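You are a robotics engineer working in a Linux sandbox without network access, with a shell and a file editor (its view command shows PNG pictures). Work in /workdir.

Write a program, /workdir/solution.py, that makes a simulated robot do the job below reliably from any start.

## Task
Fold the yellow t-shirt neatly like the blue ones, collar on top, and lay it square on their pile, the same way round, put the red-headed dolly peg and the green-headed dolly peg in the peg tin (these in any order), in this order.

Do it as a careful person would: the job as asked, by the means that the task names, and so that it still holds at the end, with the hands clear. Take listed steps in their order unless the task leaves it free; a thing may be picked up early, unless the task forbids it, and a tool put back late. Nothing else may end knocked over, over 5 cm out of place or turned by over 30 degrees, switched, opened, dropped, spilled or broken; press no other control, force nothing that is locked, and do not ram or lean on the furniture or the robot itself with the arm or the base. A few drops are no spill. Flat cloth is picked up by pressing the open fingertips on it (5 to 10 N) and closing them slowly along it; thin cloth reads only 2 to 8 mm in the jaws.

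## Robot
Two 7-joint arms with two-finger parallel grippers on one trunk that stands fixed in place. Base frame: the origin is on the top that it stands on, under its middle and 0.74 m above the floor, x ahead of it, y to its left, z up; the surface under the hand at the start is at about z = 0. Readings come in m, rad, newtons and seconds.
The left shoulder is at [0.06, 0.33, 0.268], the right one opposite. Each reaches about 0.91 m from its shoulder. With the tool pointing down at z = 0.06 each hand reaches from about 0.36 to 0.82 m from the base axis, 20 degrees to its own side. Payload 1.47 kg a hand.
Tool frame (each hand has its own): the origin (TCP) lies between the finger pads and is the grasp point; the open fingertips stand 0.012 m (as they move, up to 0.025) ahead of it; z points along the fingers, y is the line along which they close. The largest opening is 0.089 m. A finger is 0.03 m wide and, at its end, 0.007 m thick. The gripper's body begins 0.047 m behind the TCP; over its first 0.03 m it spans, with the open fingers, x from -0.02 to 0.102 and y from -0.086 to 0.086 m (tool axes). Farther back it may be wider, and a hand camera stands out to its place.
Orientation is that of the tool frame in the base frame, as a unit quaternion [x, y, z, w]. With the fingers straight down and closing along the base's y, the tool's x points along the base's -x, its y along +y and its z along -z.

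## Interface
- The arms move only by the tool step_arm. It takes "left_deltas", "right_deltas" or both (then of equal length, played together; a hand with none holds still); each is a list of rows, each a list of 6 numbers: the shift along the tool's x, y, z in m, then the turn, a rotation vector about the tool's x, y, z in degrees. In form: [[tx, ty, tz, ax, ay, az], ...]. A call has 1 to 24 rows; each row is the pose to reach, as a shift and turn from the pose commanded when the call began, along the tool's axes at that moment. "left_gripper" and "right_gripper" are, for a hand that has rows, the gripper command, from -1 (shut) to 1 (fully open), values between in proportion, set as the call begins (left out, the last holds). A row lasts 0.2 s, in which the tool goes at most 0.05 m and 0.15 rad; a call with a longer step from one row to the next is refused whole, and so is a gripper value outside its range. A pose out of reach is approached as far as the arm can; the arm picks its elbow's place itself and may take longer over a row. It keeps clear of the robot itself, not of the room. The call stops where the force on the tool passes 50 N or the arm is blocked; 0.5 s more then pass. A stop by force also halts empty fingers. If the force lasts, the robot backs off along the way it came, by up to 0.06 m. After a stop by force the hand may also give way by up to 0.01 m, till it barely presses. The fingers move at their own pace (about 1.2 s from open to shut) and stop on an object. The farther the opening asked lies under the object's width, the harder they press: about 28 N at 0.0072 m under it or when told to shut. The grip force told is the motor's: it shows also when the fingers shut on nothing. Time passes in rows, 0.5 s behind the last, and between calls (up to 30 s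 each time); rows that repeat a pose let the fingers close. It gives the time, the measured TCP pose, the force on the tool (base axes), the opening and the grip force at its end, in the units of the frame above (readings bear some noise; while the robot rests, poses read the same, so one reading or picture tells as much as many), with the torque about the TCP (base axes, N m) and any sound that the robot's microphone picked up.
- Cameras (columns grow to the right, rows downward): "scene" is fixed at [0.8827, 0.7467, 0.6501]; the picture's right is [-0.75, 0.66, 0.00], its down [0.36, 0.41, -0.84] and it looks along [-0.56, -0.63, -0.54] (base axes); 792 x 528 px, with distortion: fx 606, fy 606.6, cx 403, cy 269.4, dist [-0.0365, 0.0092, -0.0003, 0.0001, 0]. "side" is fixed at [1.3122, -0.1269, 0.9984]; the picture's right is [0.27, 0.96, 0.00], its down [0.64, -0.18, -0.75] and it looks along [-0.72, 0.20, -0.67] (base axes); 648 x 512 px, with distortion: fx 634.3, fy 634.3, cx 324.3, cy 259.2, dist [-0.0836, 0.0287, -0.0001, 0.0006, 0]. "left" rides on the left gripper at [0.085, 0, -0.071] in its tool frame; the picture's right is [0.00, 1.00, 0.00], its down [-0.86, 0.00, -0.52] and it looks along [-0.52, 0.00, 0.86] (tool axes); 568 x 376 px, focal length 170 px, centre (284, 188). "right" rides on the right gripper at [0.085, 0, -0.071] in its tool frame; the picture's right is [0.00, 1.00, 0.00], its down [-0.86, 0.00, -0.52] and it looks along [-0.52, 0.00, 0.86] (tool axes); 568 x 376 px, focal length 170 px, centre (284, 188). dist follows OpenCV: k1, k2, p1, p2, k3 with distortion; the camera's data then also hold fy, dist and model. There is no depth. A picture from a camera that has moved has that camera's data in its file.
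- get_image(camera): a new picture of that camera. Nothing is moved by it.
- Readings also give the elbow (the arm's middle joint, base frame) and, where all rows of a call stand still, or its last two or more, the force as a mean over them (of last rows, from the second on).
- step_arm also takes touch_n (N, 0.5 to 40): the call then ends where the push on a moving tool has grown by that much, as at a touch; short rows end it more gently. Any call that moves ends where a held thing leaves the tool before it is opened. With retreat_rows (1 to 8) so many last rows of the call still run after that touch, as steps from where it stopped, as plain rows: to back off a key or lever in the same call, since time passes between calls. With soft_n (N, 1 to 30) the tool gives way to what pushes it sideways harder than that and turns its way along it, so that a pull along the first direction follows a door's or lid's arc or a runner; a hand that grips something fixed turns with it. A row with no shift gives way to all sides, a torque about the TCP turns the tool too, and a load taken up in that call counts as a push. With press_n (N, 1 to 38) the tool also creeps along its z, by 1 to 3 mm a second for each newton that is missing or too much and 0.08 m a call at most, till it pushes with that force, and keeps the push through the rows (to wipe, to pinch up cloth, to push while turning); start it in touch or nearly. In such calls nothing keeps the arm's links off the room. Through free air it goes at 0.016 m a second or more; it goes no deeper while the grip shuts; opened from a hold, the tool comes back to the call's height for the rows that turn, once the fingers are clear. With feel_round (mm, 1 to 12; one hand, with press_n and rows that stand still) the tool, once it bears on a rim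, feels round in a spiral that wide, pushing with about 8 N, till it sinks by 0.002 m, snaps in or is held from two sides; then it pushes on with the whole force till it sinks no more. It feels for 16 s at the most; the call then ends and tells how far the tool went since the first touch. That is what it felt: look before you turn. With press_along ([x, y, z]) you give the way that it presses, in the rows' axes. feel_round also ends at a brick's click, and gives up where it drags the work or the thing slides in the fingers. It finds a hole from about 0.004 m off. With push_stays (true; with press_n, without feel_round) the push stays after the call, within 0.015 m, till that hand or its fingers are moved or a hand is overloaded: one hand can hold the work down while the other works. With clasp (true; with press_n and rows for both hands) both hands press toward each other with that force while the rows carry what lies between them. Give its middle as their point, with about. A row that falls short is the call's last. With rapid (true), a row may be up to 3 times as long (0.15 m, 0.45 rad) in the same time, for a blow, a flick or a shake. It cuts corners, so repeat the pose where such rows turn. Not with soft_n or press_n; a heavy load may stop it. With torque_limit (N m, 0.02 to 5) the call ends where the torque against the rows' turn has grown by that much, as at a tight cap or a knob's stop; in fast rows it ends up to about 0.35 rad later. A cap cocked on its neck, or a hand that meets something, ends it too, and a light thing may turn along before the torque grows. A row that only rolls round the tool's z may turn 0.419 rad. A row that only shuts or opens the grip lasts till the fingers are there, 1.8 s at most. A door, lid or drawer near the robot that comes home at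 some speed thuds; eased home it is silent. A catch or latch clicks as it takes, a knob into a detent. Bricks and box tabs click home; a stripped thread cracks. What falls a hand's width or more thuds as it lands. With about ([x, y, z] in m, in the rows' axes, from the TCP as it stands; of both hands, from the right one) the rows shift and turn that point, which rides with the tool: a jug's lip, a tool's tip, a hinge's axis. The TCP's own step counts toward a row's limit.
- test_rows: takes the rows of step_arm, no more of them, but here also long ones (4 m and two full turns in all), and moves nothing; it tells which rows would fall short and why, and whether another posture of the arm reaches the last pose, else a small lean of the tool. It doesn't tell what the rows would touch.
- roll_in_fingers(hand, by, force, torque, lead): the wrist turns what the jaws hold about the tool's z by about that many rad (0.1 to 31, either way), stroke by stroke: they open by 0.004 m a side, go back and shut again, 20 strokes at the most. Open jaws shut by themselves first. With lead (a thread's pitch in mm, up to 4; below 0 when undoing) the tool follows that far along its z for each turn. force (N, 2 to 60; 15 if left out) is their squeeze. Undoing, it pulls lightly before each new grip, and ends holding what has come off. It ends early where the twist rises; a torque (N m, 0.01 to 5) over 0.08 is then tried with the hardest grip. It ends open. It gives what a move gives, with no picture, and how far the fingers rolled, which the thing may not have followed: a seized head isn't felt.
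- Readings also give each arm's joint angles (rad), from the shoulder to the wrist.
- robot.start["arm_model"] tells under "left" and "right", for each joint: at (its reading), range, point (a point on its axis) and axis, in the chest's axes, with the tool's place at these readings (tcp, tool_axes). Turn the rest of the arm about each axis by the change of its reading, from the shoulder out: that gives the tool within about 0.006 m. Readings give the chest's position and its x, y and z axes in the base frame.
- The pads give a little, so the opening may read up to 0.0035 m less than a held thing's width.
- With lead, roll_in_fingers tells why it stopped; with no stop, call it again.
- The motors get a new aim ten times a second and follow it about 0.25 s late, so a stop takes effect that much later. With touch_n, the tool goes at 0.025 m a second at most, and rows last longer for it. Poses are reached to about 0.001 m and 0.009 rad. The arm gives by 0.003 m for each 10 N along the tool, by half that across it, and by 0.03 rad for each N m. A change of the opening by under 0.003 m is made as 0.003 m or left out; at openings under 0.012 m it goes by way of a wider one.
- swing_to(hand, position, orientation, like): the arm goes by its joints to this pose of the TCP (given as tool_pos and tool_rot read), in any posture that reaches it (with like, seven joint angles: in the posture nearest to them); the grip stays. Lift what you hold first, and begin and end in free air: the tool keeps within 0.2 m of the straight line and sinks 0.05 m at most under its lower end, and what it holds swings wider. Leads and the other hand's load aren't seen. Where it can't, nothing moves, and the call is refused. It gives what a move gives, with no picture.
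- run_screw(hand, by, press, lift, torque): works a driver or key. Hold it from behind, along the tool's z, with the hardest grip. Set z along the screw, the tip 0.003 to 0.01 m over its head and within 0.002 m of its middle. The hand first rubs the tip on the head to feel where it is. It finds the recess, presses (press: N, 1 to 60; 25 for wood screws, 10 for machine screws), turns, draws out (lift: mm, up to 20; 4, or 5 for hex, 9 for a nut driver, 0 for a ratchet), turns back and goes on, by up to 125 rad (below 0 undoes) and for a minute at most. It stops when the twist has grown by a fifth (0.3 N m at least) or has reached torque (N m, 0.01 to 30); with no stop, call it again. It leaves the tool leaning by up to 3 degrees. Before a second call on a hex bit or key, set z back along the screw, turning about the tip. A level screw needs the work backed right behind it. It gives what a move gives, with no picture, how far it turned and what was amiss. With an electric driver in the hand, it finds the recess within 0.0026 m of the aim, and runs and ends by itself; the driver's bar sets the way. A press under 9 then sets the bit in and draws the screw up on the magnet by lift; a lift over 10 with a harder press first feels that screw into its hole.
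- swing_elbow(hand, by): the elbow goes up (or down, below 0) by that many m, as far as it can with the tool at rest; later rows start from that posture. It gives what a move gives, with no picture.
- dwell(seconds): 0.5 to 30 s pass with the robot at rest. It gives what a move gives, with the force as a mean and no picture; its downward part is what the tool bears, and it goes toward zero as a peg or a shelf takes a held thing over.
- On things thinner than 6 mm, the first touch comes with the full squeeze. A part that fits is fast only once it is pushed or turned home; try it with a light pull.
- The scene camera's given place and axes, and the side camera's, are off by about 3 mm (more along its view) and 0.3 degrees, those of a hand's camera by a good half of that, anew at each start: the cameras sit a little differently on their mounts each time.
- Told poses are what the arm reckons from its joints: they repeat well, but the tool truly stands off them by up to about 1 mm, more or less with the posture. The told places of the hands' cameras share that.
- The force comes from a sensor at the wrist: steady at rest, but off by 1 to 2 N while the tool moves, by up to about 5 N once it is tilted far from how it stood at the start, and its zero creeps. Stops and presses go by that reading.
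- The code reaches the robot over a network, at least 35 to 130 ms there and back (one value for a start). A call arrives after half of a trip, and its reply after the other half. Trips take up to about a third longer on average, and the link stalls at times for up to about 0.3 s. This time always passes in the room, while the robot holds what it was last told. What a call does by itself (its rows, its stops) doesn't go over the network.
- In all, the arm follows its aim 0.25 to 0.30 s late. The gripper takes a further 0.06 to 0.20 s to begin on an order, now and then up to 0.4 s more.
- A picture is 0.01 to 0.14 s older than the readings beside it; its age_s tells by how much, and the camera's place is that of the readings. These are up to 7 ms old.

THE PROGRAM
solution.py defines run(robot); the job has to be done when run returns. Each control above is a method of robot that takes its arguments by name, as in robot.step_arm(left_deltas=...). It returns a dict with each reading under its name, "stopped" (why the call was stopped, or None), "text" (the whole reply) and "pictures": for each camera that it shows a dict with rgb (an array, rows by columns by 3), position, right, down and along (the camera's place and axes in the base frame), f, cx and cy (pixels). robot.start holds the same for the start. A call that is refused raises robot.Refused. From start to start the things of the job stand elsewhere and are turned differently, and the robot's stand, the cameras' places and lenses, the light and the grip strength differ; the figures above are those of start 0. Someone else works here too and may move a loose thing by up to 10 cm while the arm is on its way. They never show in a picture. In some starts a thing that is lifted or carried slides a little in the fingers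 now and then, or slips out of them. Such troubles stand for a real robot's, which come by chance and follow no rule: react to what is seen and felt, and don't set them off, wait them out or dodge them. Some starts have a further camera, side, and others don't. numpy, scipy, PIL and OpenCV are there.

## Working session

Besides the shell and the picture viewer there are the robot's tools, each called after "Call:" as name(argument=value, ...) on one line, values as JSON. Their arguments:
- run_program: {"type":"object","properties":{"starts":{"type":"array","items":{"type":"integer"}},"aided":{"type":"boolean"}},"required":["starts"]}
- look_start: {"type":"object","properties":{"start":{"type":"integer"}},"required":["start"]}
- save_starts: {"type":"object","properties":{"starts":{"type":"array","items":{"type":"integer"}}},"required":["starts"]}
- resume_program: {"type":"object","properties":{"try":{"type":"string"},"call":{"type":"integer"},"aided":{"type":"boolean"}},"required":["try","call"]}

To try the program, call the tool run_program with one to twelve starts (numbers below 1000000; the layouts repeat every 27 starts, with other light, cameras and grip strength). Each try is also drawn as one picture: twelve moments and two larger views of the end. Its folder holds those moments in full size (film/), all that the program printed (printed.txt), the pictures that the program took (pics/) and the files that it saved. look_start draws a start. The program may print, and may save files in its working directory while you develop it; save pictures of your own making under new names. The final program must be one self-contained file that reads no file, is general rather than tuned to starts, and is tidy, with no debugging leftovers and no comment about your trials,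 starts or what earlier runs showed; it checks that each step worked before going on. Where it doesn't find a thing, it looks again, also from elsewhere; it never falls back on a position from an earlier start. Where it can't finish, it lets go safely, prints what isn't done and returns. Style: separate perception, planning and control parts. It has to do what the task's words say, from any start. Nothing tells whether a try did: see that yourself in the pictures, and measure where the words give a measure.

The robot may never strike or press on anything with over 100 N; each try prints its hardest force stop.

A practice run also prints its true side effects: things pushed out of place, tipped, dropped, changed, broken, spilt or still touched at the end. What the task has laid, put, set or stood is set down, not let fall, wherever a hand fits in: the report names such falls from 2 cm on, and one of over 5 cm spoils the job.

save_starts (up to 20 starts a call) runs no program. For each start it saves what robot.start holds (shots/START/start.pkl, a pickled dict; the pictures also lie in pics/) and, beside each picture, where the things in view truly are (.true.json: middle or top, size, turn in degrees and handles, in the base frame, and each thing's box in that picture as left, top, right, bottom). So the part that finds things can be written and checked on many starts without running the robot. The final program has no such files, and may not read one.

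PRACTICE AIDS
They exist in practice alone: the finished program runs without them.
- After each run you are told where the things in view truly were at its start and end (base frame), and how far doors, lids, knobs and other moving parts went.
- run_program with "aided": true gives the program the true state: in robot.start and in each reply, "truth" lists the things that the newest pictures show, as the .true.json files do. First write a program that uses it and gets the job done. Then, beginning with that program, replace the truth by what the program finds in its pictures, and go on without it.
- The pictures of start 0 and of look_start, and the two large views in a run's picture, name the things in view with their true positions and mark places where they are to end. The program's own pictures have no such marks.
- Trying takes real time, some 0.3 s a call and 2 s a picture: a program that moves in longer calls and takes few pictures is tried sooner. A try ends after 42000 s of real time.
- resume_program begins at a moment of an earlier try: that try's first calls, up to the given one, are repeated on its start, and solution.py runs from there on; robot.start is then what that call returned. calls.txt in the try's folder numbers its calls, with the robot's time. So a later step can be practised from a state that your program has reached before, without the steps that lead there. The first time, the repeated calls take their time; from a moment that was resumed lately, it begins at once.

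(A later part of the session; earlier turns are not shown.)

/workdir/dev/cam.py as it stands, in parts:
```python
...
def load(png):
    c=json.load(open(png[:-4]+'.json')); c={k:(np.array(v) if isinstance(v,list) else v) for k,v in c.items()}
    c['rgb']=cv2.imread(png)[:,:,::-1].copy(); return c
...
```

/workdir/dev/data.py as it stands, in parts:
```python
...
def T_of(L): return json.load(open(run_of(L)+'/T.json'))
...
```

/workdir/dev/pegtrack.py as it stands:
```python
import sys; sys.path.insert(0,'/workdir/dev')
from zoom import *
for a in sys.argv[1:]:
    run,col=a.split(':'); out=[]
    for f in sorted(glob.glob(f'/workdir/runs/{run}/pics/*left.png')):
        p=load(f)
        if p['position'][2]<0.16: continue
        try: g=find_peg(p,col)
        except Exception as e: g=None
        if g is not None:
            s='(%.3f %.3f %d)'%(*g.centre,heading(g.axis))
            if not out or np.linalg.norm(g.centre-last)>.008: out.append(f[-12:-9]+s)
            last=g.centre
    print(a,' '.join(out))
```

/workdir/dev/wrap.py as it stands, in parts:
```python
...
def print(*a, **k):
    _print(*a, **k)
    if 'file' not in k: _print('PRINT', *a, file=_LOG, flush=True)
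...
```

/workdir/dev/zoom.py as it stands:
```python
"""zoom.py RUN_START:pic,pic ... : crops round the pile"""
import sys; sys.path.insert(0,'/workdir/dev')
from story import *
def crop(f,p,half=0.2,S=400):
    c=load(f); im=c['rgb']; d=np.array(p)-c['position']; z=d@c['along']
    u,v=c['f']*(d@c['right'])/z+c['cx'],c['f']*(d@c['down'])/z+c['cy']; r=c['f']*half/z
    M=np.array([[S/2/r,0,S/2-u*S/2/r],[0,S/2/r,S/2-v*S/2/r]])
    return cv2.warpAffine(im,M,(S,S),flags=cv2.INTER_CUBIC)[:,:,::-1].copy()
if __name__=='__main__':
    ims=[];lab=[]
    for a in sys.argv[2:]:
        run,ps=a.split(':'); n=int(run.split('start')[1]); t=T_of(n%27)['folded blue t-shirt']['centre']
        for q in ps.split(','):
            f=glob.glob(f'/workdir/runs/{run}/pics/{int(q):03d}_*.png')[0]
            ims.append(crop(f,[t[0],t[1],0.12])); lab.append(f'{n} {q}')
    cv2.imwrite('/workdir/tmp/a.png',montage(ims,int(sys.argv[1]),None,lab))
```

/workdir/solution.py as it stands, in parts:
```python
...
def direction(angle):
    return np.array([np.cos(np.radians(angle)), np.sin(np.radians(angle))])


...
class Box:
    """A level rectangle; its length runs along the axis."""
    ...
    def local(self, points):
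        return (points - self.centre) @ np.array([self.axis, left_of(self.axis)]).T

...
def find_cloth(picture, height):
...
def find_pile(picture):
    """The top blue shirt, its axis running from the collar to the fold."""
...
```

Call:
run_program(starts=[190,193,195,197,198,199,201,202,203,204,206,209])

```text
start 190: the program ran to its end; ended at 209 s after 102 calls; force stops 0; side effects: none; picture: runs/053_start190/film.png
truly, at the start (base frame, m): yellow t-shirt middle [0.424, -0.191, 0.032], its own corners (two of the hem, then the upper outer ends) [[0.439, -0.113, 0.001], [0.429, -0.185, 0.001], [0.316, -0.215, 0.001], [0.513, -0.156, 0.001]], the middle of its top edge [0.382, -0.267, 0.005], 21% lying open; red-headed dolly peg middle [0.565, 0.193, 0.016], turned -98.0 degrees; peg tin top [0.451, 0.176, 0.012], turned 88.0 degrees; green-headed dolly peg middle [0.656, 0.233, 0.016], turned -29.0 degrees; peg tin middle [0.451, 0.176, 0.031], turned 88.0 degrees; peg board middle [0.529, 0.174, 0.004], turned 88.0 degrees; folded blue t-shirt middle [0.519, 0.41, 0.039], turned 91.0 degrees; folded blue t-shirt middle [0.52, 0.419, 0.018], turned 89.0 degrees; linen board middle [0.52, 0.415, 0.004], turned 90.0 degrees; ironing basket middle [0.539, -0.485, 0.04], turned 164.0 degrees
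truly, at the end (base frame, m): yellow t-shirt middle [0.535, 0.408, 0.064], its own corners (two of the hem, then the upper outer ends) [[0.466, 0.366, 0.057], [0.471, 0.435, 0.057], [0.508, 0.422, 0.062], [0.533, 0.361, 0.068]], the middle of its top edge [0.417, 0.415, 0.051], 29% lying open; red-headed dolly peg middle [0.47, 0.177, 0.02], turned -92.0 degrees; peg tin top [0.453, 0.176, 0.012], turned 88.0 degrees; green-headed dolly peg middle [0.442, 0.18, 0.02], turned -93.0 degrees; peg tin middle [0.453, 0.176, 0.031], turned 88.0 degrees; peg board middle [0.529, 0.174, 0.004], turned 88.0 degrees; folded blue t-shirt middle [0.519, 0.41, 0.039], turned 91.0 degrees; folded blue t-shirt middle [0.519, 0.419, 0.018], turned 89.0 degrees; linen board middle [0.52, 0.415, 0.004], turned 90.0 degrees; ironing basket middle [0.539, -0.485, 0.04], turned 164.0 degrees
Done: the yellow shirt lies folded on the pile, and both pegs are in the tin.

start 193: the program ran to its end; ended at 222 s after 118 calls; force stops 0; side effects: none; picture: runs/053_start193/film.png
truly, at the start (base frame, m): yellow t-shirt middle [0.344, -0.257, 0.032], its own corners (two of the hem, then the upper outer ends) [[0.357, -0.178, 0.001], [0.349, -0.251, 0.001], [0.237, -0.284, 0.001], [0.432, -0.219, 0.001]], the middle of its top edge [0.304, -0.334, 0.005], 21% lying open; red-headed dolly peg middle [0.548, 0.221, 0.016], turned 79.0 degrees; peg tin top [0.444, 0.193, 0.012], turned 91.0 degrees; green-headed dolly peg middle [0.605, 0.11, 0.008], turned 14.0 degrees; peg tin middle [0.444, 0.193, 0.031], turned 91.0 degrees; peg board middle [0.522, 0.195, 0.004], turned 91.0 degrees; folded blue t-shirt middle [0.519, 0.41, 0.039], turned 91.0 degrees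; folded blue t-shirt middle [0.52, 0.418, 0.018], turned 89.0 degrees; linen board middle [0.52, 0.415, 0.004], turned 90.0 degrees
truly, at the end (base frame, m): yellow t-shirt middle [0.524, 0.396, 0.062], its own corners (two of the hem, then the upper outer ends) [[0.456, 0.357, 0.058], [0.456, 0.425, 0.06], [0.494, 0.419, 0.057], [0.512, 0.344, 0.063]], the middle of its top edge [0.407, 0.393, 0.051], 30% lying open; red-headed dolly peg middle [0.465, 0.192, 0.02], turned 91.0 degrees; peg tin top [0.448, 0.193, 0.012], turned 91.0 degrees; green-headed dolly peg middle [0.437, 0.194, 0.02], turned -88.0 degrees; peg tin middle [0.448, 0.193, 0.031], turned 91.0 degrees; peg board middle [0.522, 0.194, 0.004], turned 91.0 degrees; folded blue t-shirt middle [0.519, 0.41, 0.039], turned 91.0 degrees; folded blue t-shirt middle [0.52, 0.418, 0.018], turned 89.0 degrees; linen board middle [0.52, 0.415, 0.004], turned 90.0 degrees; ironing basket middle [0.538, -0.481, 0.04], turned -164.0 degrees
Done: the yellow shirt lies folded on the pile, and both pegs are in the tin.

start 195: the program ran to its end; ended at 196 s after 102 calls; force stops 0; side effects: none; picture: runs/053_start195/film.png
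truly, at the start (base frame, m): yellow t-shirt middle [0.284, -0.137, 0.032], its own corners (two of the hem, then the upper outer ends) [[0.294, -0.058, 0.001], [0.288, -0.131, 0.001], [0.177, -0.168, 0.001], [0.37, -0.097, 0.001]], the middle of its top edge [0.246, -0.216, 0.005], 21% lying open; red-headed dolly peg middle [0.4, 0.264, 0.016], turned 43.0 degrees; peg tin top [0.292, 0.255, 0.012], turned 90.0 degrees; green-headed dolly peg middle [0.496, 0.245, 0.016], turned 179.0 degrees; peg tin middle [0.292, 0.255, 0.031], turned 90.0 degrees; peg board middle [0.37, 0.255, 0.004], turned 90.0 degrees; folded blue t-shirt middle [0.363, 0.462, 0.039], turned 93.0 degrees; folded blue t-shirt middle [0.363, 0.469, 0.018], turned 90.0 degrees; linen board middle [0.364, 0.467, 0.004], turned 91.0 degrees
truly, at the end (base frame, m): yellow t-shirt middle [0.38, 0.461, 0.064], its own corners (two of the hem, then the upper outer ends) [[0.323, 0.43, 0.057], [0.321, 0.501, 0.062], [0.365, 0.498, 0.066], [0.338, 0.419, 0.059]], the middle of its top edge [0.264, 0.461, 0.051], 29% lying open; red-headed dolly peg middle [0.311, 0.254, 0.02], turned 91.0 degrees; peg tin top [0.294, 0.255, 0.012], turned 90.0 degrees; green-headed dolly peg middle [0.284, 0.253, 0.02], turned 91.0 degrees; peg tin middle [0.294, 0.255, 0.031], turned 90.0 degrees; peg board middle [0.37, 0.255, 0.004], turned 90.0 degrees; folded blue t-shirt middle [0.363, 0.462, 0.039], turned 93.0 degrees; ironing basket middle [0.383, -0.406, 0.04], turned 177.0 degrees; folded blue t-shirt middle [0.363, 0.469, 0.018], turned 90.0 degrees; linen board middle [0.364, 0.467, 0.004], turned 91.0 degrees
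Done: the yellow shirt lies folded on the pile, and both pegs are in the tin.

start 197: the program ran to its end; ended at 200 s after 102 calls; force stops 0; side effects: none; picture: runs/053_start197/film.png
truly, at the start (base frame, m): yellow t-shirt middle [0.41, -0.223, 0.032], its own corners (two of the hem, then the upper outer ends) [[0.426, -0.145, 0.001], [0.415, -0.217, 0.001], [0.302, -0.246, 0.001], [0.499, -0.189, 0.001]], the middle of its top edge [0.367, -0.299, 0.005], 21% lying open; red-headed dolly peg middle [0.543, 0.188, 0.016], turned 95.0 degrees; peg tin top [0.445, 0.189, 0.012], turned 89.0 degrees; green-headed dolly peg middle [0.644, 0.207, 0.016], turned -160.0 degrees; folded blue t-shirt middle [0.508, 0.411, 0.039], turned 91.0 degrees; folded blue t-shirt middle [0.509, 0.419, 0.018], turned 89.0 degrees; linen board middle [0.509, 0.416, 0.004], turned 90.0 degrees; ironing basket middle [0.5, -0.508, 0.04], turned -178.0 degrees
truly, at the end (base frame, m): yellow t-shirt middle [0.518, 0.409, 0.063], its own corners (two of the hem, then the upper outer ends) [[0.443, 0.357, 0.058], [0.445, 0.429, 0.059], [0.497, 0.418, 0.056], [0.504, 0.358, 0.059]], the middle of its top edge [0.404, 0.409, 0.051], 28% lying open; red-headed dolly peg middle [0.465, 0.189, 0.02], turned 91.0 degrees; peg tin top [0.449, 0.189, 0.012], turned 89.0 degrees; green-headed dolly peg middle [0.438, 0.189, 0.02], turned 90.0 degrees; peg tin middle [0.449, 0.189, 0.031], turned 89.0 degrees; peg board middle [0.523, 0.188, 0.004], turned 89.0 degrees; folded blue t-shirt middle [0.508, 0.411, 0.039], turned 91.0 degrees; folded blue t-shirt middle [0.509, 0.419, 0.018], turned 89.0 degrees; linen board middle [0.509, 0.416, 0.004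], turned 90.0 degrees; ironing basket middle [0.5, -0.508, 0.04], turned -178.0 degrees
Done: the yellow shirt lies folded on the pile, and both pegs are in the tin.

start 198: the program ran to its end; ended at 201 s after 106 calls; force stops 0; side effects: none; picture: runs/053_start198/film.png
truly, at the start (base frame, m): yellow t-shirt middle [0.257, -0.142, 0.032], its own corners (two of the hem, then the upper outer ends) [[0.277, -0.065, 0.001], [0.262, -0.137, 0.001], [0.147, -0.159, 0.001], [0.347, -0.114, 0.001]], the middle of its top edge [0.21, -0.216, 0.005], 21% lying open; red-headed dolly peg middle [0.406, 0.253, 0.016], turned 102.0 degrees; peg tin top [0.292, 0.255, 0.012], turned 90.0 degrees; green-headed dolly peg middle [0.484, 0.248, 0.016], turned 57.0 degrees; peg tin middle [0.292, 0.255, 0.031], turned 90.0 degrees; peg board middle [0.37, 0.255, 0.004], turned 90.0 degrees; folded blue t-shirt middle [0.398, 0.449, 0.039], turned 90.0 degrees; folded blue t-shirt middle [0.399, 0.458, 0.018], turned 88.0 degrees; linen board middle [0.399, 0.453, 0.004], turned 89.0 degrees
truly, at the end (base frame, m): yellow t-shirt middle [0.399, 0.447, 0.062], its own corners (two of the hem, then the upper outer ends) [[0.344, 0.407, 0.059], [0.342, 0.475, 0.058], [0.383, 0.481, 0.059], [0.369, 0.403, 0.06]], the middle of its top edge [0.278, 0.448, 0.046], 28% lying open; red-headed dolly peg middle [0.305, 0.257, 0.02], turned 91.0 degrees; peg tin top [0.291, 0.255, 0.012], turned 90.0 degrees; green-headed dolly peg middle [0.277, 0.256, 0.02], turned 90.0 degrees; peg tin middle [0.291, 0.255, 0.031], turned 90.0 degrees; peg board middle [0.37, 0.255, 0.004], turned 90.0 degrees; folded blue t-shirt middle [0.398, 0.449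, 0.039], turned 90.0 degrees; folded blue t-shirt middle [0.399, 0.458, 0.018], turned 88.0 degrees; ironing basket middle [0.343, -0.427, 0.04], turned -179.0 degrees; linen board middle [0.399, 0.453, 0.004], turned 89.0 degrees
Done: the yellow shirt lies folded on the pile, and both pegs are in the tin.

start 199: the program ran to its end; ended at 205 s after 103 calls; force stops 0; side effects: none; picture: runs/053_start199/film.png
truly, at the start (base frame, m): yellow t-shirt middle [0.297, -0.102, 0.032], its own corners (two of the hem, then the upper outer ends) [[0.313, -0.024, 0.001], [0.302, -0.096, 0.001], [0.189, -0.125, 0.001], [0.386, -0.068, 0.001]], the middle of its top edge [0.254, -0.178, 0.005], 21% lying open; red-headed dolly peg middle [0.428, 0.249, 0.016], turned -98.0 degrees; peg tin top [0.342, 0.305, 0.012], turned 90.0 degrees; green-headed dolly peg middle [0.561, 0.274, 0.014], turned 127.0 degrees; folded blue t-shirt middle [0.434, 0.512, 0.039], turned 88.0 degrees; folded blue t-shirt middle [0.435, 0.522, 0.018], turned 86.0 degrees; peg tin middle [0.342, 0.305, 0.031], turned 90.0 degrees; peg board middle [0.42, 0.305, 0.004], turned 90.0 degrees; linen board middle [0.435, 0.517, 0.004], turned 87.0 degrees; ironing basket middle [0.409, -0.355, 0.04], turned 178.0 degrees
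truly, at the end (base frame, m): yellow t-shirt middle [0.449, 0.512, 0.063], its own corners (two of the hem, then the upper outer ends) [[0.377, 0.5, 0.06], [0.384, 0.556, 0.059], [0.431, 0.545, 0.058], [0.457, 0.443, 0.068]], the middle of its top edge [0.329, 0.515, 0.051], 29% lying open; red-headed dolly peg middle [0.363, 0.304, 0.02], turned -91.0 degrees; peg tin top [0.346, 0.305, 0.012], turned 90.0 degrees; green-headed dolly peg middle [0.336, 0.301, 0.02], turned 90.0 degrees; peg tin middle [0.346, 0.305, 0.031], turned 90.0 degrees; peg board middle [0.42, 0.305, 0.004], turned 90.0 degrees; ironing basket middle [0.409, -0.355, 0.04], turned 178.0 degrees; folded blue t-shirt middle [0.434, 0.512, 0.039], turned 88.0 degrees; folded blue t-shirt middle [0.435, 0.522, 0.018], turned 86.0 degrees; linen board middle [0.435, 0.517, 0.004], turned 87.0 degrees
Done: the yellow shirt lies folded on the pile, and both pegs are in the tin.

start 201: the program ran to its end; ended at 204 s after 102 calls; force stops 0; side effects: none; picture: runs/053_start201/film.png
truly, at the start (base frame, m): yellow t-shirt middle [0.425, -0.161, 0.032], its own corners (two of the hem, then the upper outer ends) [[0.39, -0.089, 0.001], [0.425, -0.153, 0.001], [0.352, -0.245, 0.001], [0.475, -0.08, 0.001]], the middle of its top edge [0.436, -0.248, 0.005], 21% lying open; red-headed dolly peg middle [0.54, 0.205, 0.016], turned 96.0 degrees; peg tin top [0.442, 0.205, 0.012], turned 90.0 degrees; green-headed dolly peg middle [0.641, 0.194, 0.016], turned -129.0 degrees; peg tin middle [0.442, 0.205, 0.031], turned 90.0 degrees; peg board middle [0.52, 0.205, 0.004], turned 90.0 degrees; folded blue t-shirt middle [0.531, 0.405, 0.039], turned 93.0 degrees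; folded blue t-shirt middle [0.53, 0.412, 0.018], turned 90.0 degrees; linen board middle [0.532, 0.41, 0.004], turned 92.0 degrees
truly, at the end (base frame, m): yellow t-shirt middle [0.541, 0.405, 0.064], its own corners (two of the hem, then the upper outer ends) [[0.476, 0.375, 0.06], [0.48, 0.421, 0.062], [0.538, 0.432, 0.068], [0.503, 0.374, 0.061]], the middle of its top edge [0.432, 0.404, 0.051], 27% lying open; red-headed dolly peg middle [0.46, 0.207, 0.02], turned 91.0 degrees; peg tin top [0.443, 0.205, 0.012], turned 90.0 degrees; green-headed dolly peg middle [0.431, 0.206, 0.02], turned -89.0 degrees; peg tin middle [0.443, 0.205, 0.031], turned 90.0 degrees; peg board middle [0.52, 0.205, 0.004], turned 90.0 degrees; folded blue t-shirt middle [0.531, 0.405, 0.039], turned 93.0 degrees; folded blue t-shirt middle [0.53, 0.412, 0.018], turned 90.0 degrees; linen board middle [0.532, 0.41, 0.004], turned 92.0 degrees; ironing basket middle [0.546, -0.486, 0.04], turned 177.0 degrees
Done: the yellow shirt lies folded on the pile, and both pegs are in the tin.

start 202: the program ran to its end; ended at 195 s after 102 calls; force stops 0; side effects: none; picture: runs/053_start202/film.png
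truly, at the start (base frame, m): yellow t-shirt middle [0.334, -0.14, 0.032], its own corners (two of the hem, then the upper outer ends) [[0.32, -0.061, 0.001], [0.336, -0.133, 0.001], [0.24, -0.2, 0.001], [0.404, -0.076, 0.001]], the middle of its top edge [0.32, -0.226, 0.005], 21% lying open; red-headed dolly peg middle [0.564, 0.163, 0.016], turned -92.0 degrees; peg tin top [0.442, 0.205, 0.012], turned 90.0 degrees; green-headed dolly peg middle [0.654, 0.227, 0.015], turned 137.0 degrees; peg tin middle [0.442, 0.205, 0.031], turned 90.0 degrees; peg board middle [0.52, 0.205, 0.004], turned 90.0 degrees; folded blue t-shirt middle [0.519, 0.41, 0.039], turned 91.0 degrees; folded blue t-shirt middle [0.52, 0.419, 0.018], turned 89.0 degrees; linen board middle [0.52, 0.415, 0.004], turned 90.0 degrees
truly, at the end (base frame, m): yellow t-shirt middle [0.529, 0.416, 0.063], its own corners (two of the hem, then the upper outer ends) [[0.45, 0.393, 0.058], [0.452, 0.458, 0.059], [0.515, 0.455, 0.057], [0.521, 0.379, 0.059]], the middle of its top edge [0.415, 0.403, 0.051], 28% lying open; red-headed dolly peg middle [0.455, 0.204, 0.02], turned -89.0 degrees; peg tin top [0.441, 0.205, 0.012], turned 90.0 degrees; green-headed dolly peg middle [0.426, 0.203, 0.02], turned 90.0 degrees; peg tin middle [0.441, 0.205, 0.031], turned 90.0 degrees; peg board middle [0.52, 0.205, 0.004], turned 90.0 degrees; folded blue t-shirt middle [0.519, 0.41, 0.039], turned 91.0 degrees; folded blue t-shirt middle [0.519, 0.419, 0.018], turned 89.0 degrees; linen board middle [0.52, 0.415, 0.004], turned 90.0 degrees; ironing basket middle [0.531, -0.511, 0.04], turned 176.0 degrees
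Done: the yellow shirt lies folded on the pile, and both pegs are in the tin.

start 203: the program ran to its end; ended at 226 s after 112 calls; force stops 0; side effects: none; picture: runs/053_start203/film.png
truly, at the start (base frame, m): yellow t-shirt middle [0.412, -0.185, 0.032], its own corners (two of the hem, then the upper outer ends) [[0.395, -0.107, 0.001], [0.414, -0.178, 0.001], [0.321, -0.249, 0.001], [0.48, -0.119, 0.001]], the middle of its top edge [0.402, -0.272, 0.005], 21% lying open; red-headed dolly peg middle [0.555, 0.172, 0.016], turned -96.0 degrees; peg tin top [0.452, 0.199, 0.012], turned 87.0 degrees; green-headed dolly peg middle [0.658, 0.129, 0.016], turned -12.0 degrees; peg tin middle [0.452, 0.199, 0.031], turned 87.0 degrees; peg board middle [0.53, 0.194, 0.004], turned 87.0 degrees; ironing basket middle [0.541, -0.462, 0.04], turned -171.0 degrees; folded blue t-shirt middle [0.526, 0.404, 0.039], turned 93.0 degrees
truly, at the end (base frame, m): yellow t-shirt middle [0.534, 0.402, 0.065], its own corners (two of the hem, then the upper outer ends) [[0.466, 0.384, 0.06], [0.462, 0.422, 0.057], [0.519, 0.401, 0.067], [0.551, 0.326, 0.07]], the middle of its top edge [0.423, 0.406, 0.052], 28% lying open; red-headed dolly peg middle [0.443, 0.199, 0.02], turned -92.0 degrees; peg tin top [0.453, 0.199, 0.012], turned 87.0 degrees; green-headed dolly peg middle [0.471, 0.201, 0.02], turned -94.0 degrees; peg tin middle [0.453, 0.199, 0.031], turned 87.0 degrees; peg board middle [0.53, 0.194, 0.004], turned 87.0 degrees; folded blue t-shirt middle [0.526, 0.404, 0.039], turned 93.0 degrees; folded blue t-shirt middle [0.525, 0.411, 0.018], turned 91.0 degrees; linen board middle [0.527, 0.409, 0.004], turned 92.0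 degrees; ironing basket middle [0.541, -0.462, 0.04], turned -171.0 degrees
A try with the red peg failed: it is not in the jaws
Done: the yellow shirt lies folded on the pile, and both pegs are in the tin.

start 204: the program ran to its end; ended at 204 s after 101 calls; force stops 0; side effects: none; picture: runs/053_start204/film.png
truly, at the start (base frame, m): yellow t-shirt middle [0.327, -0.177, 0.032], its own corners (two of the hem, then the upper outer ends) [[0.301, -0.102, 0.001], [0.328, -0.17, 0.001], [0.244, -0.252, 0.001], [0.386, -0.103, 0.001]], the middle of its top edge [0.327, -0.264, 0.005], 21% lying open; red-headed dolly peg middle [0.49, 0.255, 0.016], turned 96.0 degrees; peg tin top [0.392, 0.255, 0.012], turned 90.0 degrees; green-headed dolly peg middle [0.579, 0.292, 0.016], turned 153.0 degrees; peg tin middle [0.392, 0.255, 0.031], turned 90.0 degrees; peg board middle [0.47, 0.255, 0.004], turned 90.0 degrees; folded blue t-shirt middle [0.48, 0.461, 0.039], turned 89.0 degrees; folded blue t-shirt middle [0.481, 0.471, 0.018], turned 86.0 degrees; linen board middle [0.481, 0.466, 0.004], turned 88.0 degrees
truly, at the end (base frame, m): yellow t-shirt middle [0.493, 0.461, 0.063], its own corners (two of the hem, then the upper outer ends) [[0.428, 0.441, 0.059], [0.42, 0.513, 0.057], [0.47, 0.506, 0.059], [0.476, 0.414, 0.059]], the middle of its top edge [0.375, 0.465, 0.051], 28% lying open; red-headed dolly peg middle [0.413, 0.253, 0.02], turned 91.0 degrees; peg tin top [0.396, 0.255, 0.012], turned 90.0 degrees; green-headed dolly peg middle [0.385, 0.253, 0.02], turned 89.0 degrees; peg tin middle [0.396, 0.255, 0.031], turned 90.0 degrees; peg board middle [0.47, 0.255, 0.004], turned 90.0 degrees; folded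 blue t-shirt middle [0.48, 0.461, 0.039], turned 89.0 degrees; folded blue t-shirt middle [0.481, 0.471, 0.018], turned 86.0 degrees; linen board middle [0.481, 0.466, 0.004], turned 88.0 degrees; ironing basket middle [0.452, -0.46, 0.04], turned 177.0 degrees
Done: the yellow shirt lies folded on the pile, and both pegs are in the tin.

start 206: the program ran to its end; ended at 196 s after 102 calls; force stops 0; side effects: none; picture: runs/053_start206/film.png
truly, at the start (base frame, m): yellow t-shirt middle [0.41, -0.171, 0.032], its own corners (two of the hem, then the upper outer ends) [[0.407, -0.091, 0.001], [0.414, -0.164, 0.001], [0.31, -0.22, 0.001], [0.488, -0.116, 0.001]], the middle of its top edge [0.387, -0.255, 0.005], 21% lying open; red-headed dolly peg middle [0.524, 0.125, 0.016], turned -89.0 degrees; peg tin top [0.45, 0.193, 0.012], turned 86.0 degrees; green-headed dolly peg middle [0.594, 0.211, 0.016], turned -104.0 degrees; peg tin middle [0.45, 0.193, 0.031], turned 86.0 degrees; peg board middle [0.528, 0.188, 0.004], turned 86.0 degrees; folded blue t-shirt middle [0.519, 0.41, 0.039], turned 91.0 degrees; folded blue t-shirt middle [0.52, 0.418, 0.018], turned 89.0 degrees; linen board middle [0.52, 0.415, 0.004], turned 90.0 degrees; ironing basket middle [0.508, -0.48, 0.04], turned 175.0 degrees
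truly, at the end (base frame, m): yellow t-shirt middle [0.534, 0.411, 0.063], its own corners (two of the hem, then the upper outer ends) [[0.463, 0.381, 0.061], [0.466, 0.468, 0.059], [0.525, 0.461, 0.068], [0.514, 0.42, 0.061]], the middle of its top edge [0.421, 0.413, 0.051], 30% lying open; red-headed dolly peg middle [0.464, 0.189, 0.02], turned -94.0 degrees; peg tin top [0.45, 0.193, 0.012], turned 86.0 degrees; green-headed dolly peg middle [0.437, 0.192, 0.02], turned -94.0 degrees; peg tin middle [0.45, 0.193, 0.031], turned 86.0 degrees; peg board middle [0.528, 0.188, 0.004], turned 86.0 degrees; folded blue t-shirt middle [0.519, 0.41, 0.039], turned 91.0 degrees; folded blue t-shirt middle [0.52, 0.418, 0.018], turned 89.0 degrees; linen board middle [0.52, 0.415, 0.004], turned 90.0 degrees; ironing basket middle [0.508, -0.48, 0.04], turned 175.0 degrees
Done: the yellow shirt lies folded on the pile, and both pegs are in the tin.

start 209: the program ran to its end; ended at 207 s after 103 calls; force stops 0; side effects: none; picture: runs/053_start209/film.png
truly, at the start (base frame, m): yellow t-shirt middle [0.275, -0.12, 0.032], its own corners (two of the hem, then the upper outer ends) [[0.25, -0.045, 0.001], [0.276, -0.113, 0.001], [0.191, -0.194, 0.001], [0.335, -0.047, 0.001]], the middle of its top edge [0.274, -0.207, 0.005], 21% lying open; red-headed dolly peg middle [0.497, 0.217, 0.016], turned -152.0 degrees; peg tin top [0.394, 0.247, 0.012], turned 90.0 degrees; green-headed dolly peg middle [0.612, 0.262, 0.014], turned -149.0 degrees; peg tin middle [0.394, 0.247, 0.031], turned 90.0 degrees; peg board middle [0.472, 0.247, 0.004], turned 90.0 degrees; folded blue t-shirt middle [0.494, 0.457, 0.039], turned 96.0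 degrees; folded blue t-shirt middle [0.492, 0.462, 0.018], turned 93.0 degrees; linen board middle [0.495, 0.462, 0.004], turned 95.0 degrees
truly, at the end (base frame, m): yellow t-shirt middle [0.506, 0.456, 0.064], its own corners (two of the hem, then the upper outer ends) [[0.439, 0.409, 0.06], [0.451, 0.529, 0.067], [0.477, 0.505, 0.065], [0.497, 0.415, 0.064]], the middle of its top edge [0.391, 0.455, 0.051], 28% lying open; red-headed dolly peg middle [0.415, 0.244, 0.02], turned -90.0 degrees; peg tin top [0.395, 0.247, 0.012], turned 90.0 degrees; green-headed dolly peg middle [0.382, 0.244, 0.02], turned 90.0 degrees; peg tin middle [0.395, 0.247, 0.031], turned 90.0 degrees; peg board middle [0.472, 0.247, 0.004], turned 90.0 degrees; folded blue t-shirt middle [0.494, 0.457, 0.039], turned 96.0 degrees; folded blue t-shirt middle [0.492, 0.462, 0.018], turned 93.0 degrees; linen board middle [0.495, 0.462, 0.004], turned 95.0 degrees; ironing basket middle [0.488, -0.438, 0.04], turned -173.0 degrees
Done: the yellow shirt lies folded on the pile, and both pegs are in the tin.
```

```bash
cd /workdir; python3 dev/final.py 053 >/dev/null; python3 dev/lengths.py 053; python3 dev/pegtrack.py 053_start203:red
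```

```text
190 pile L227 W186 off 2,2 | L225 T236 W192; L225 T236 W194; | end L217 T233 W192 x -102..119 y -101..98
193 pile L225 W185 off -3,-1 | L224 T233 W186; L222 T231 W187; | end L209 T219 W182 x -113..101 y -111..80
195 pile L227 W186 off 3,0 | L216 T235 W194; L216 T235 W195; | end L216 T234 W193 x -102..122 y -102..96
197 pile L224 W186 off -0,2 | L215 T226 W194; L214 T225 W197; | end L205 T218 W186 x -107..101 y -96..95
198 pile L225 W184 off -5,1 | L229 T240 W181; L230 T242 W184; | end L217 T236 W180 x -118..100 y -93..91
199 pile L229 W187 off 1,-1 | L221 T231 W187; L221 T232 W188; | end L219 T232 W191 x -106..118 y -98..96
201 pile L226 W186 off -0,3 | L212 T230 W188; L217 T231 W190; | end L205 T226 W183 x -101..110 y -91..95
202 pile L226 W186 off -0,6 | L215 T226 W180; L215 T225 W184; | end L212 T225 W182 x -106..110 y -82..101
203 pile L227 W187 off -0,2 | L215 T225 W194; L215 T227 W195; | end L211 T223 W186 x -108..107 y -96..95
204 pile L228 W187 off 3,1 | L220 T227 W181; L222 T228 W181; | end L220 T228 W181 x -105..118 y -91..91
206 pile L227 W187 off -0,1 | L220 T234 W203; L216 T233 W203; | end L216 T234 W201 x -102..117 y -107..100
209 pile L227 W185 off -1,2 | L216 T232 W185; L216 T232 W188; | end L215 T230 W186 x -106..113 y -99..95
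[ 226.5   -0.     1.3  219.1  231.5  190.5  213.4  228.2  186.9 -106.2  111.2  -97.4   94.5]
[1.3 2.1 1.7 4.7 4.6 6.1 5.  5.9 6.1 4.7 7.4 7.4 5.1]
053_start203:red 000(0.549 0.170 -97) 107(0.627 0.209 -94) 140(0.476 0.148 156)
```

View /workdir/tmp/a.png

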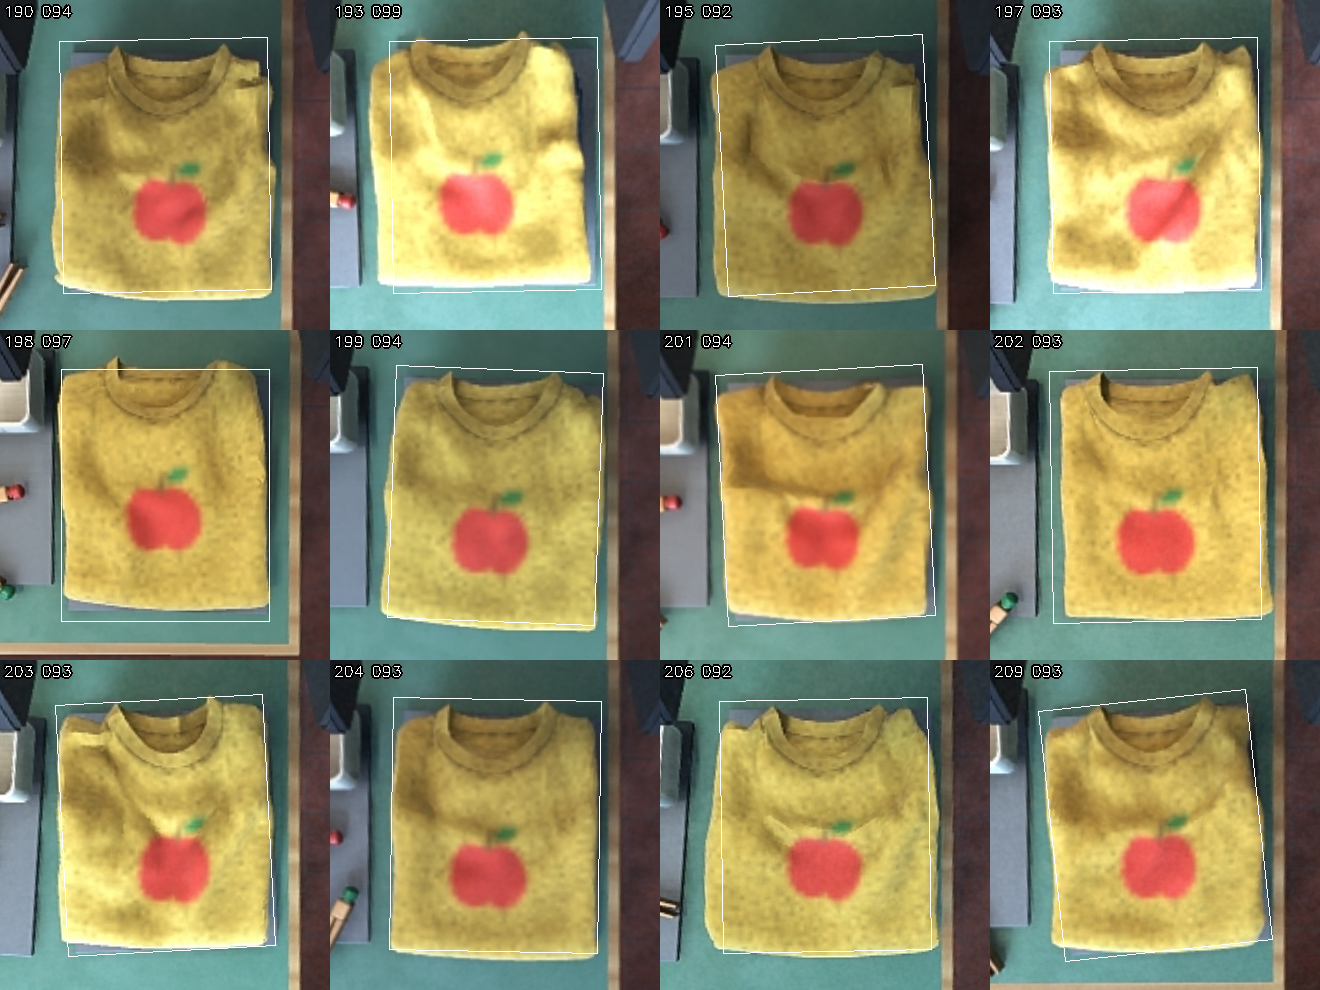

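View /workdir/runs/053_start193/film.png

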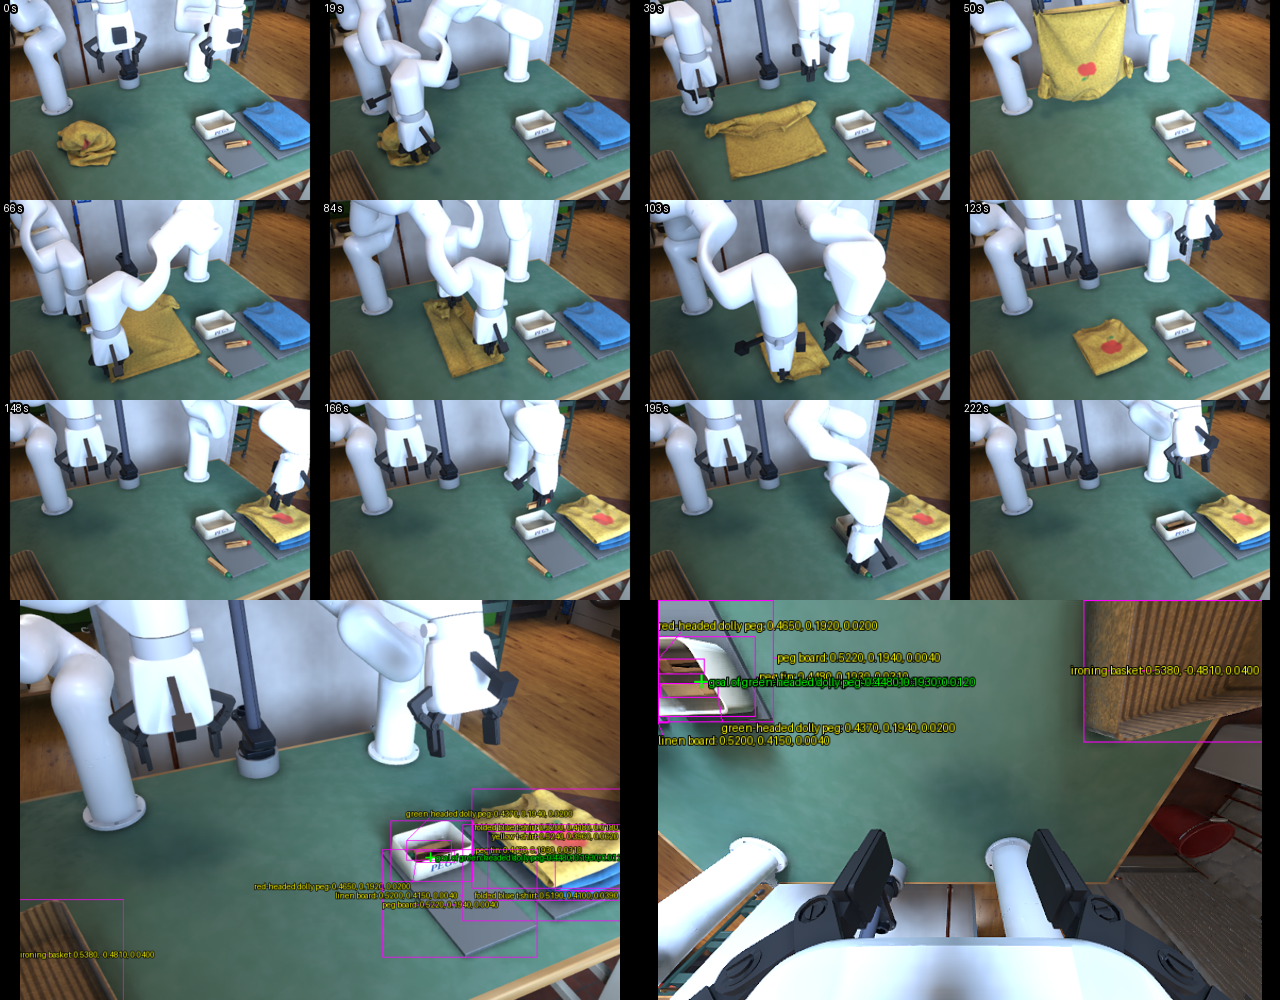

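```bash
cd /workdir && python3 - <<'E'
import sys; sys.path.insert(0,'/workdir/dev')
from zoom import *
run='/workdir/runs/053_start193'; b=T_of(193%27)['folded blue t-shirt']; B=Box(np.array(b['centre'][:2]),direction(b['yaw']-90),.229,.189)
for f in sorted(glob.glob(run+'/pics/*left.png')):
    p=load(f)
    if np.linalg.norm(p['position'][:2]-B.centre-[.015,0])<.06:
        k=find_pile(p); c=find_cloth(p,.064) if k is None else None
        print(f[-12:-9], 'pile off',B.local(k.centre).round(3) if k else None, 'cloth',np.percentile(B.local(c.points),[.1,99.9],axis=0).round(3).tolist() if c else None)
E
ls runs/053_start193/pics | grep png | tr '\n' ' '; cmp solution.py sol_053.py && echo same
```

```text
007 pile off [-0.003 -0.001] cloth None
079 pile off [-0.004 -0.003] cloth None
094 pile off None cloth [[-0.114, -0.111], [0.101, 0.079]]
099 pile off None cloth [[-0.113, -0.111], [0.101, 0.08]]
000_left.png 000_right.png 000_scene.png 000_side.png 004_left.png 005_right.png 007_left.png 010_left.png 011_left.png 013_right.png 026_right.png 039_right.png 048_right.png 058_right.png 067_right.png 077_right.png 079_left.png 094_left.png 099_left.png 101_left.png 102_left.png 105_left.png 113_left.png 116_left.png 120_left.png 125_left.png 126_left.png 128_left.png 136_left.png 140_left.png 143_left.png 148_left.png same
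```

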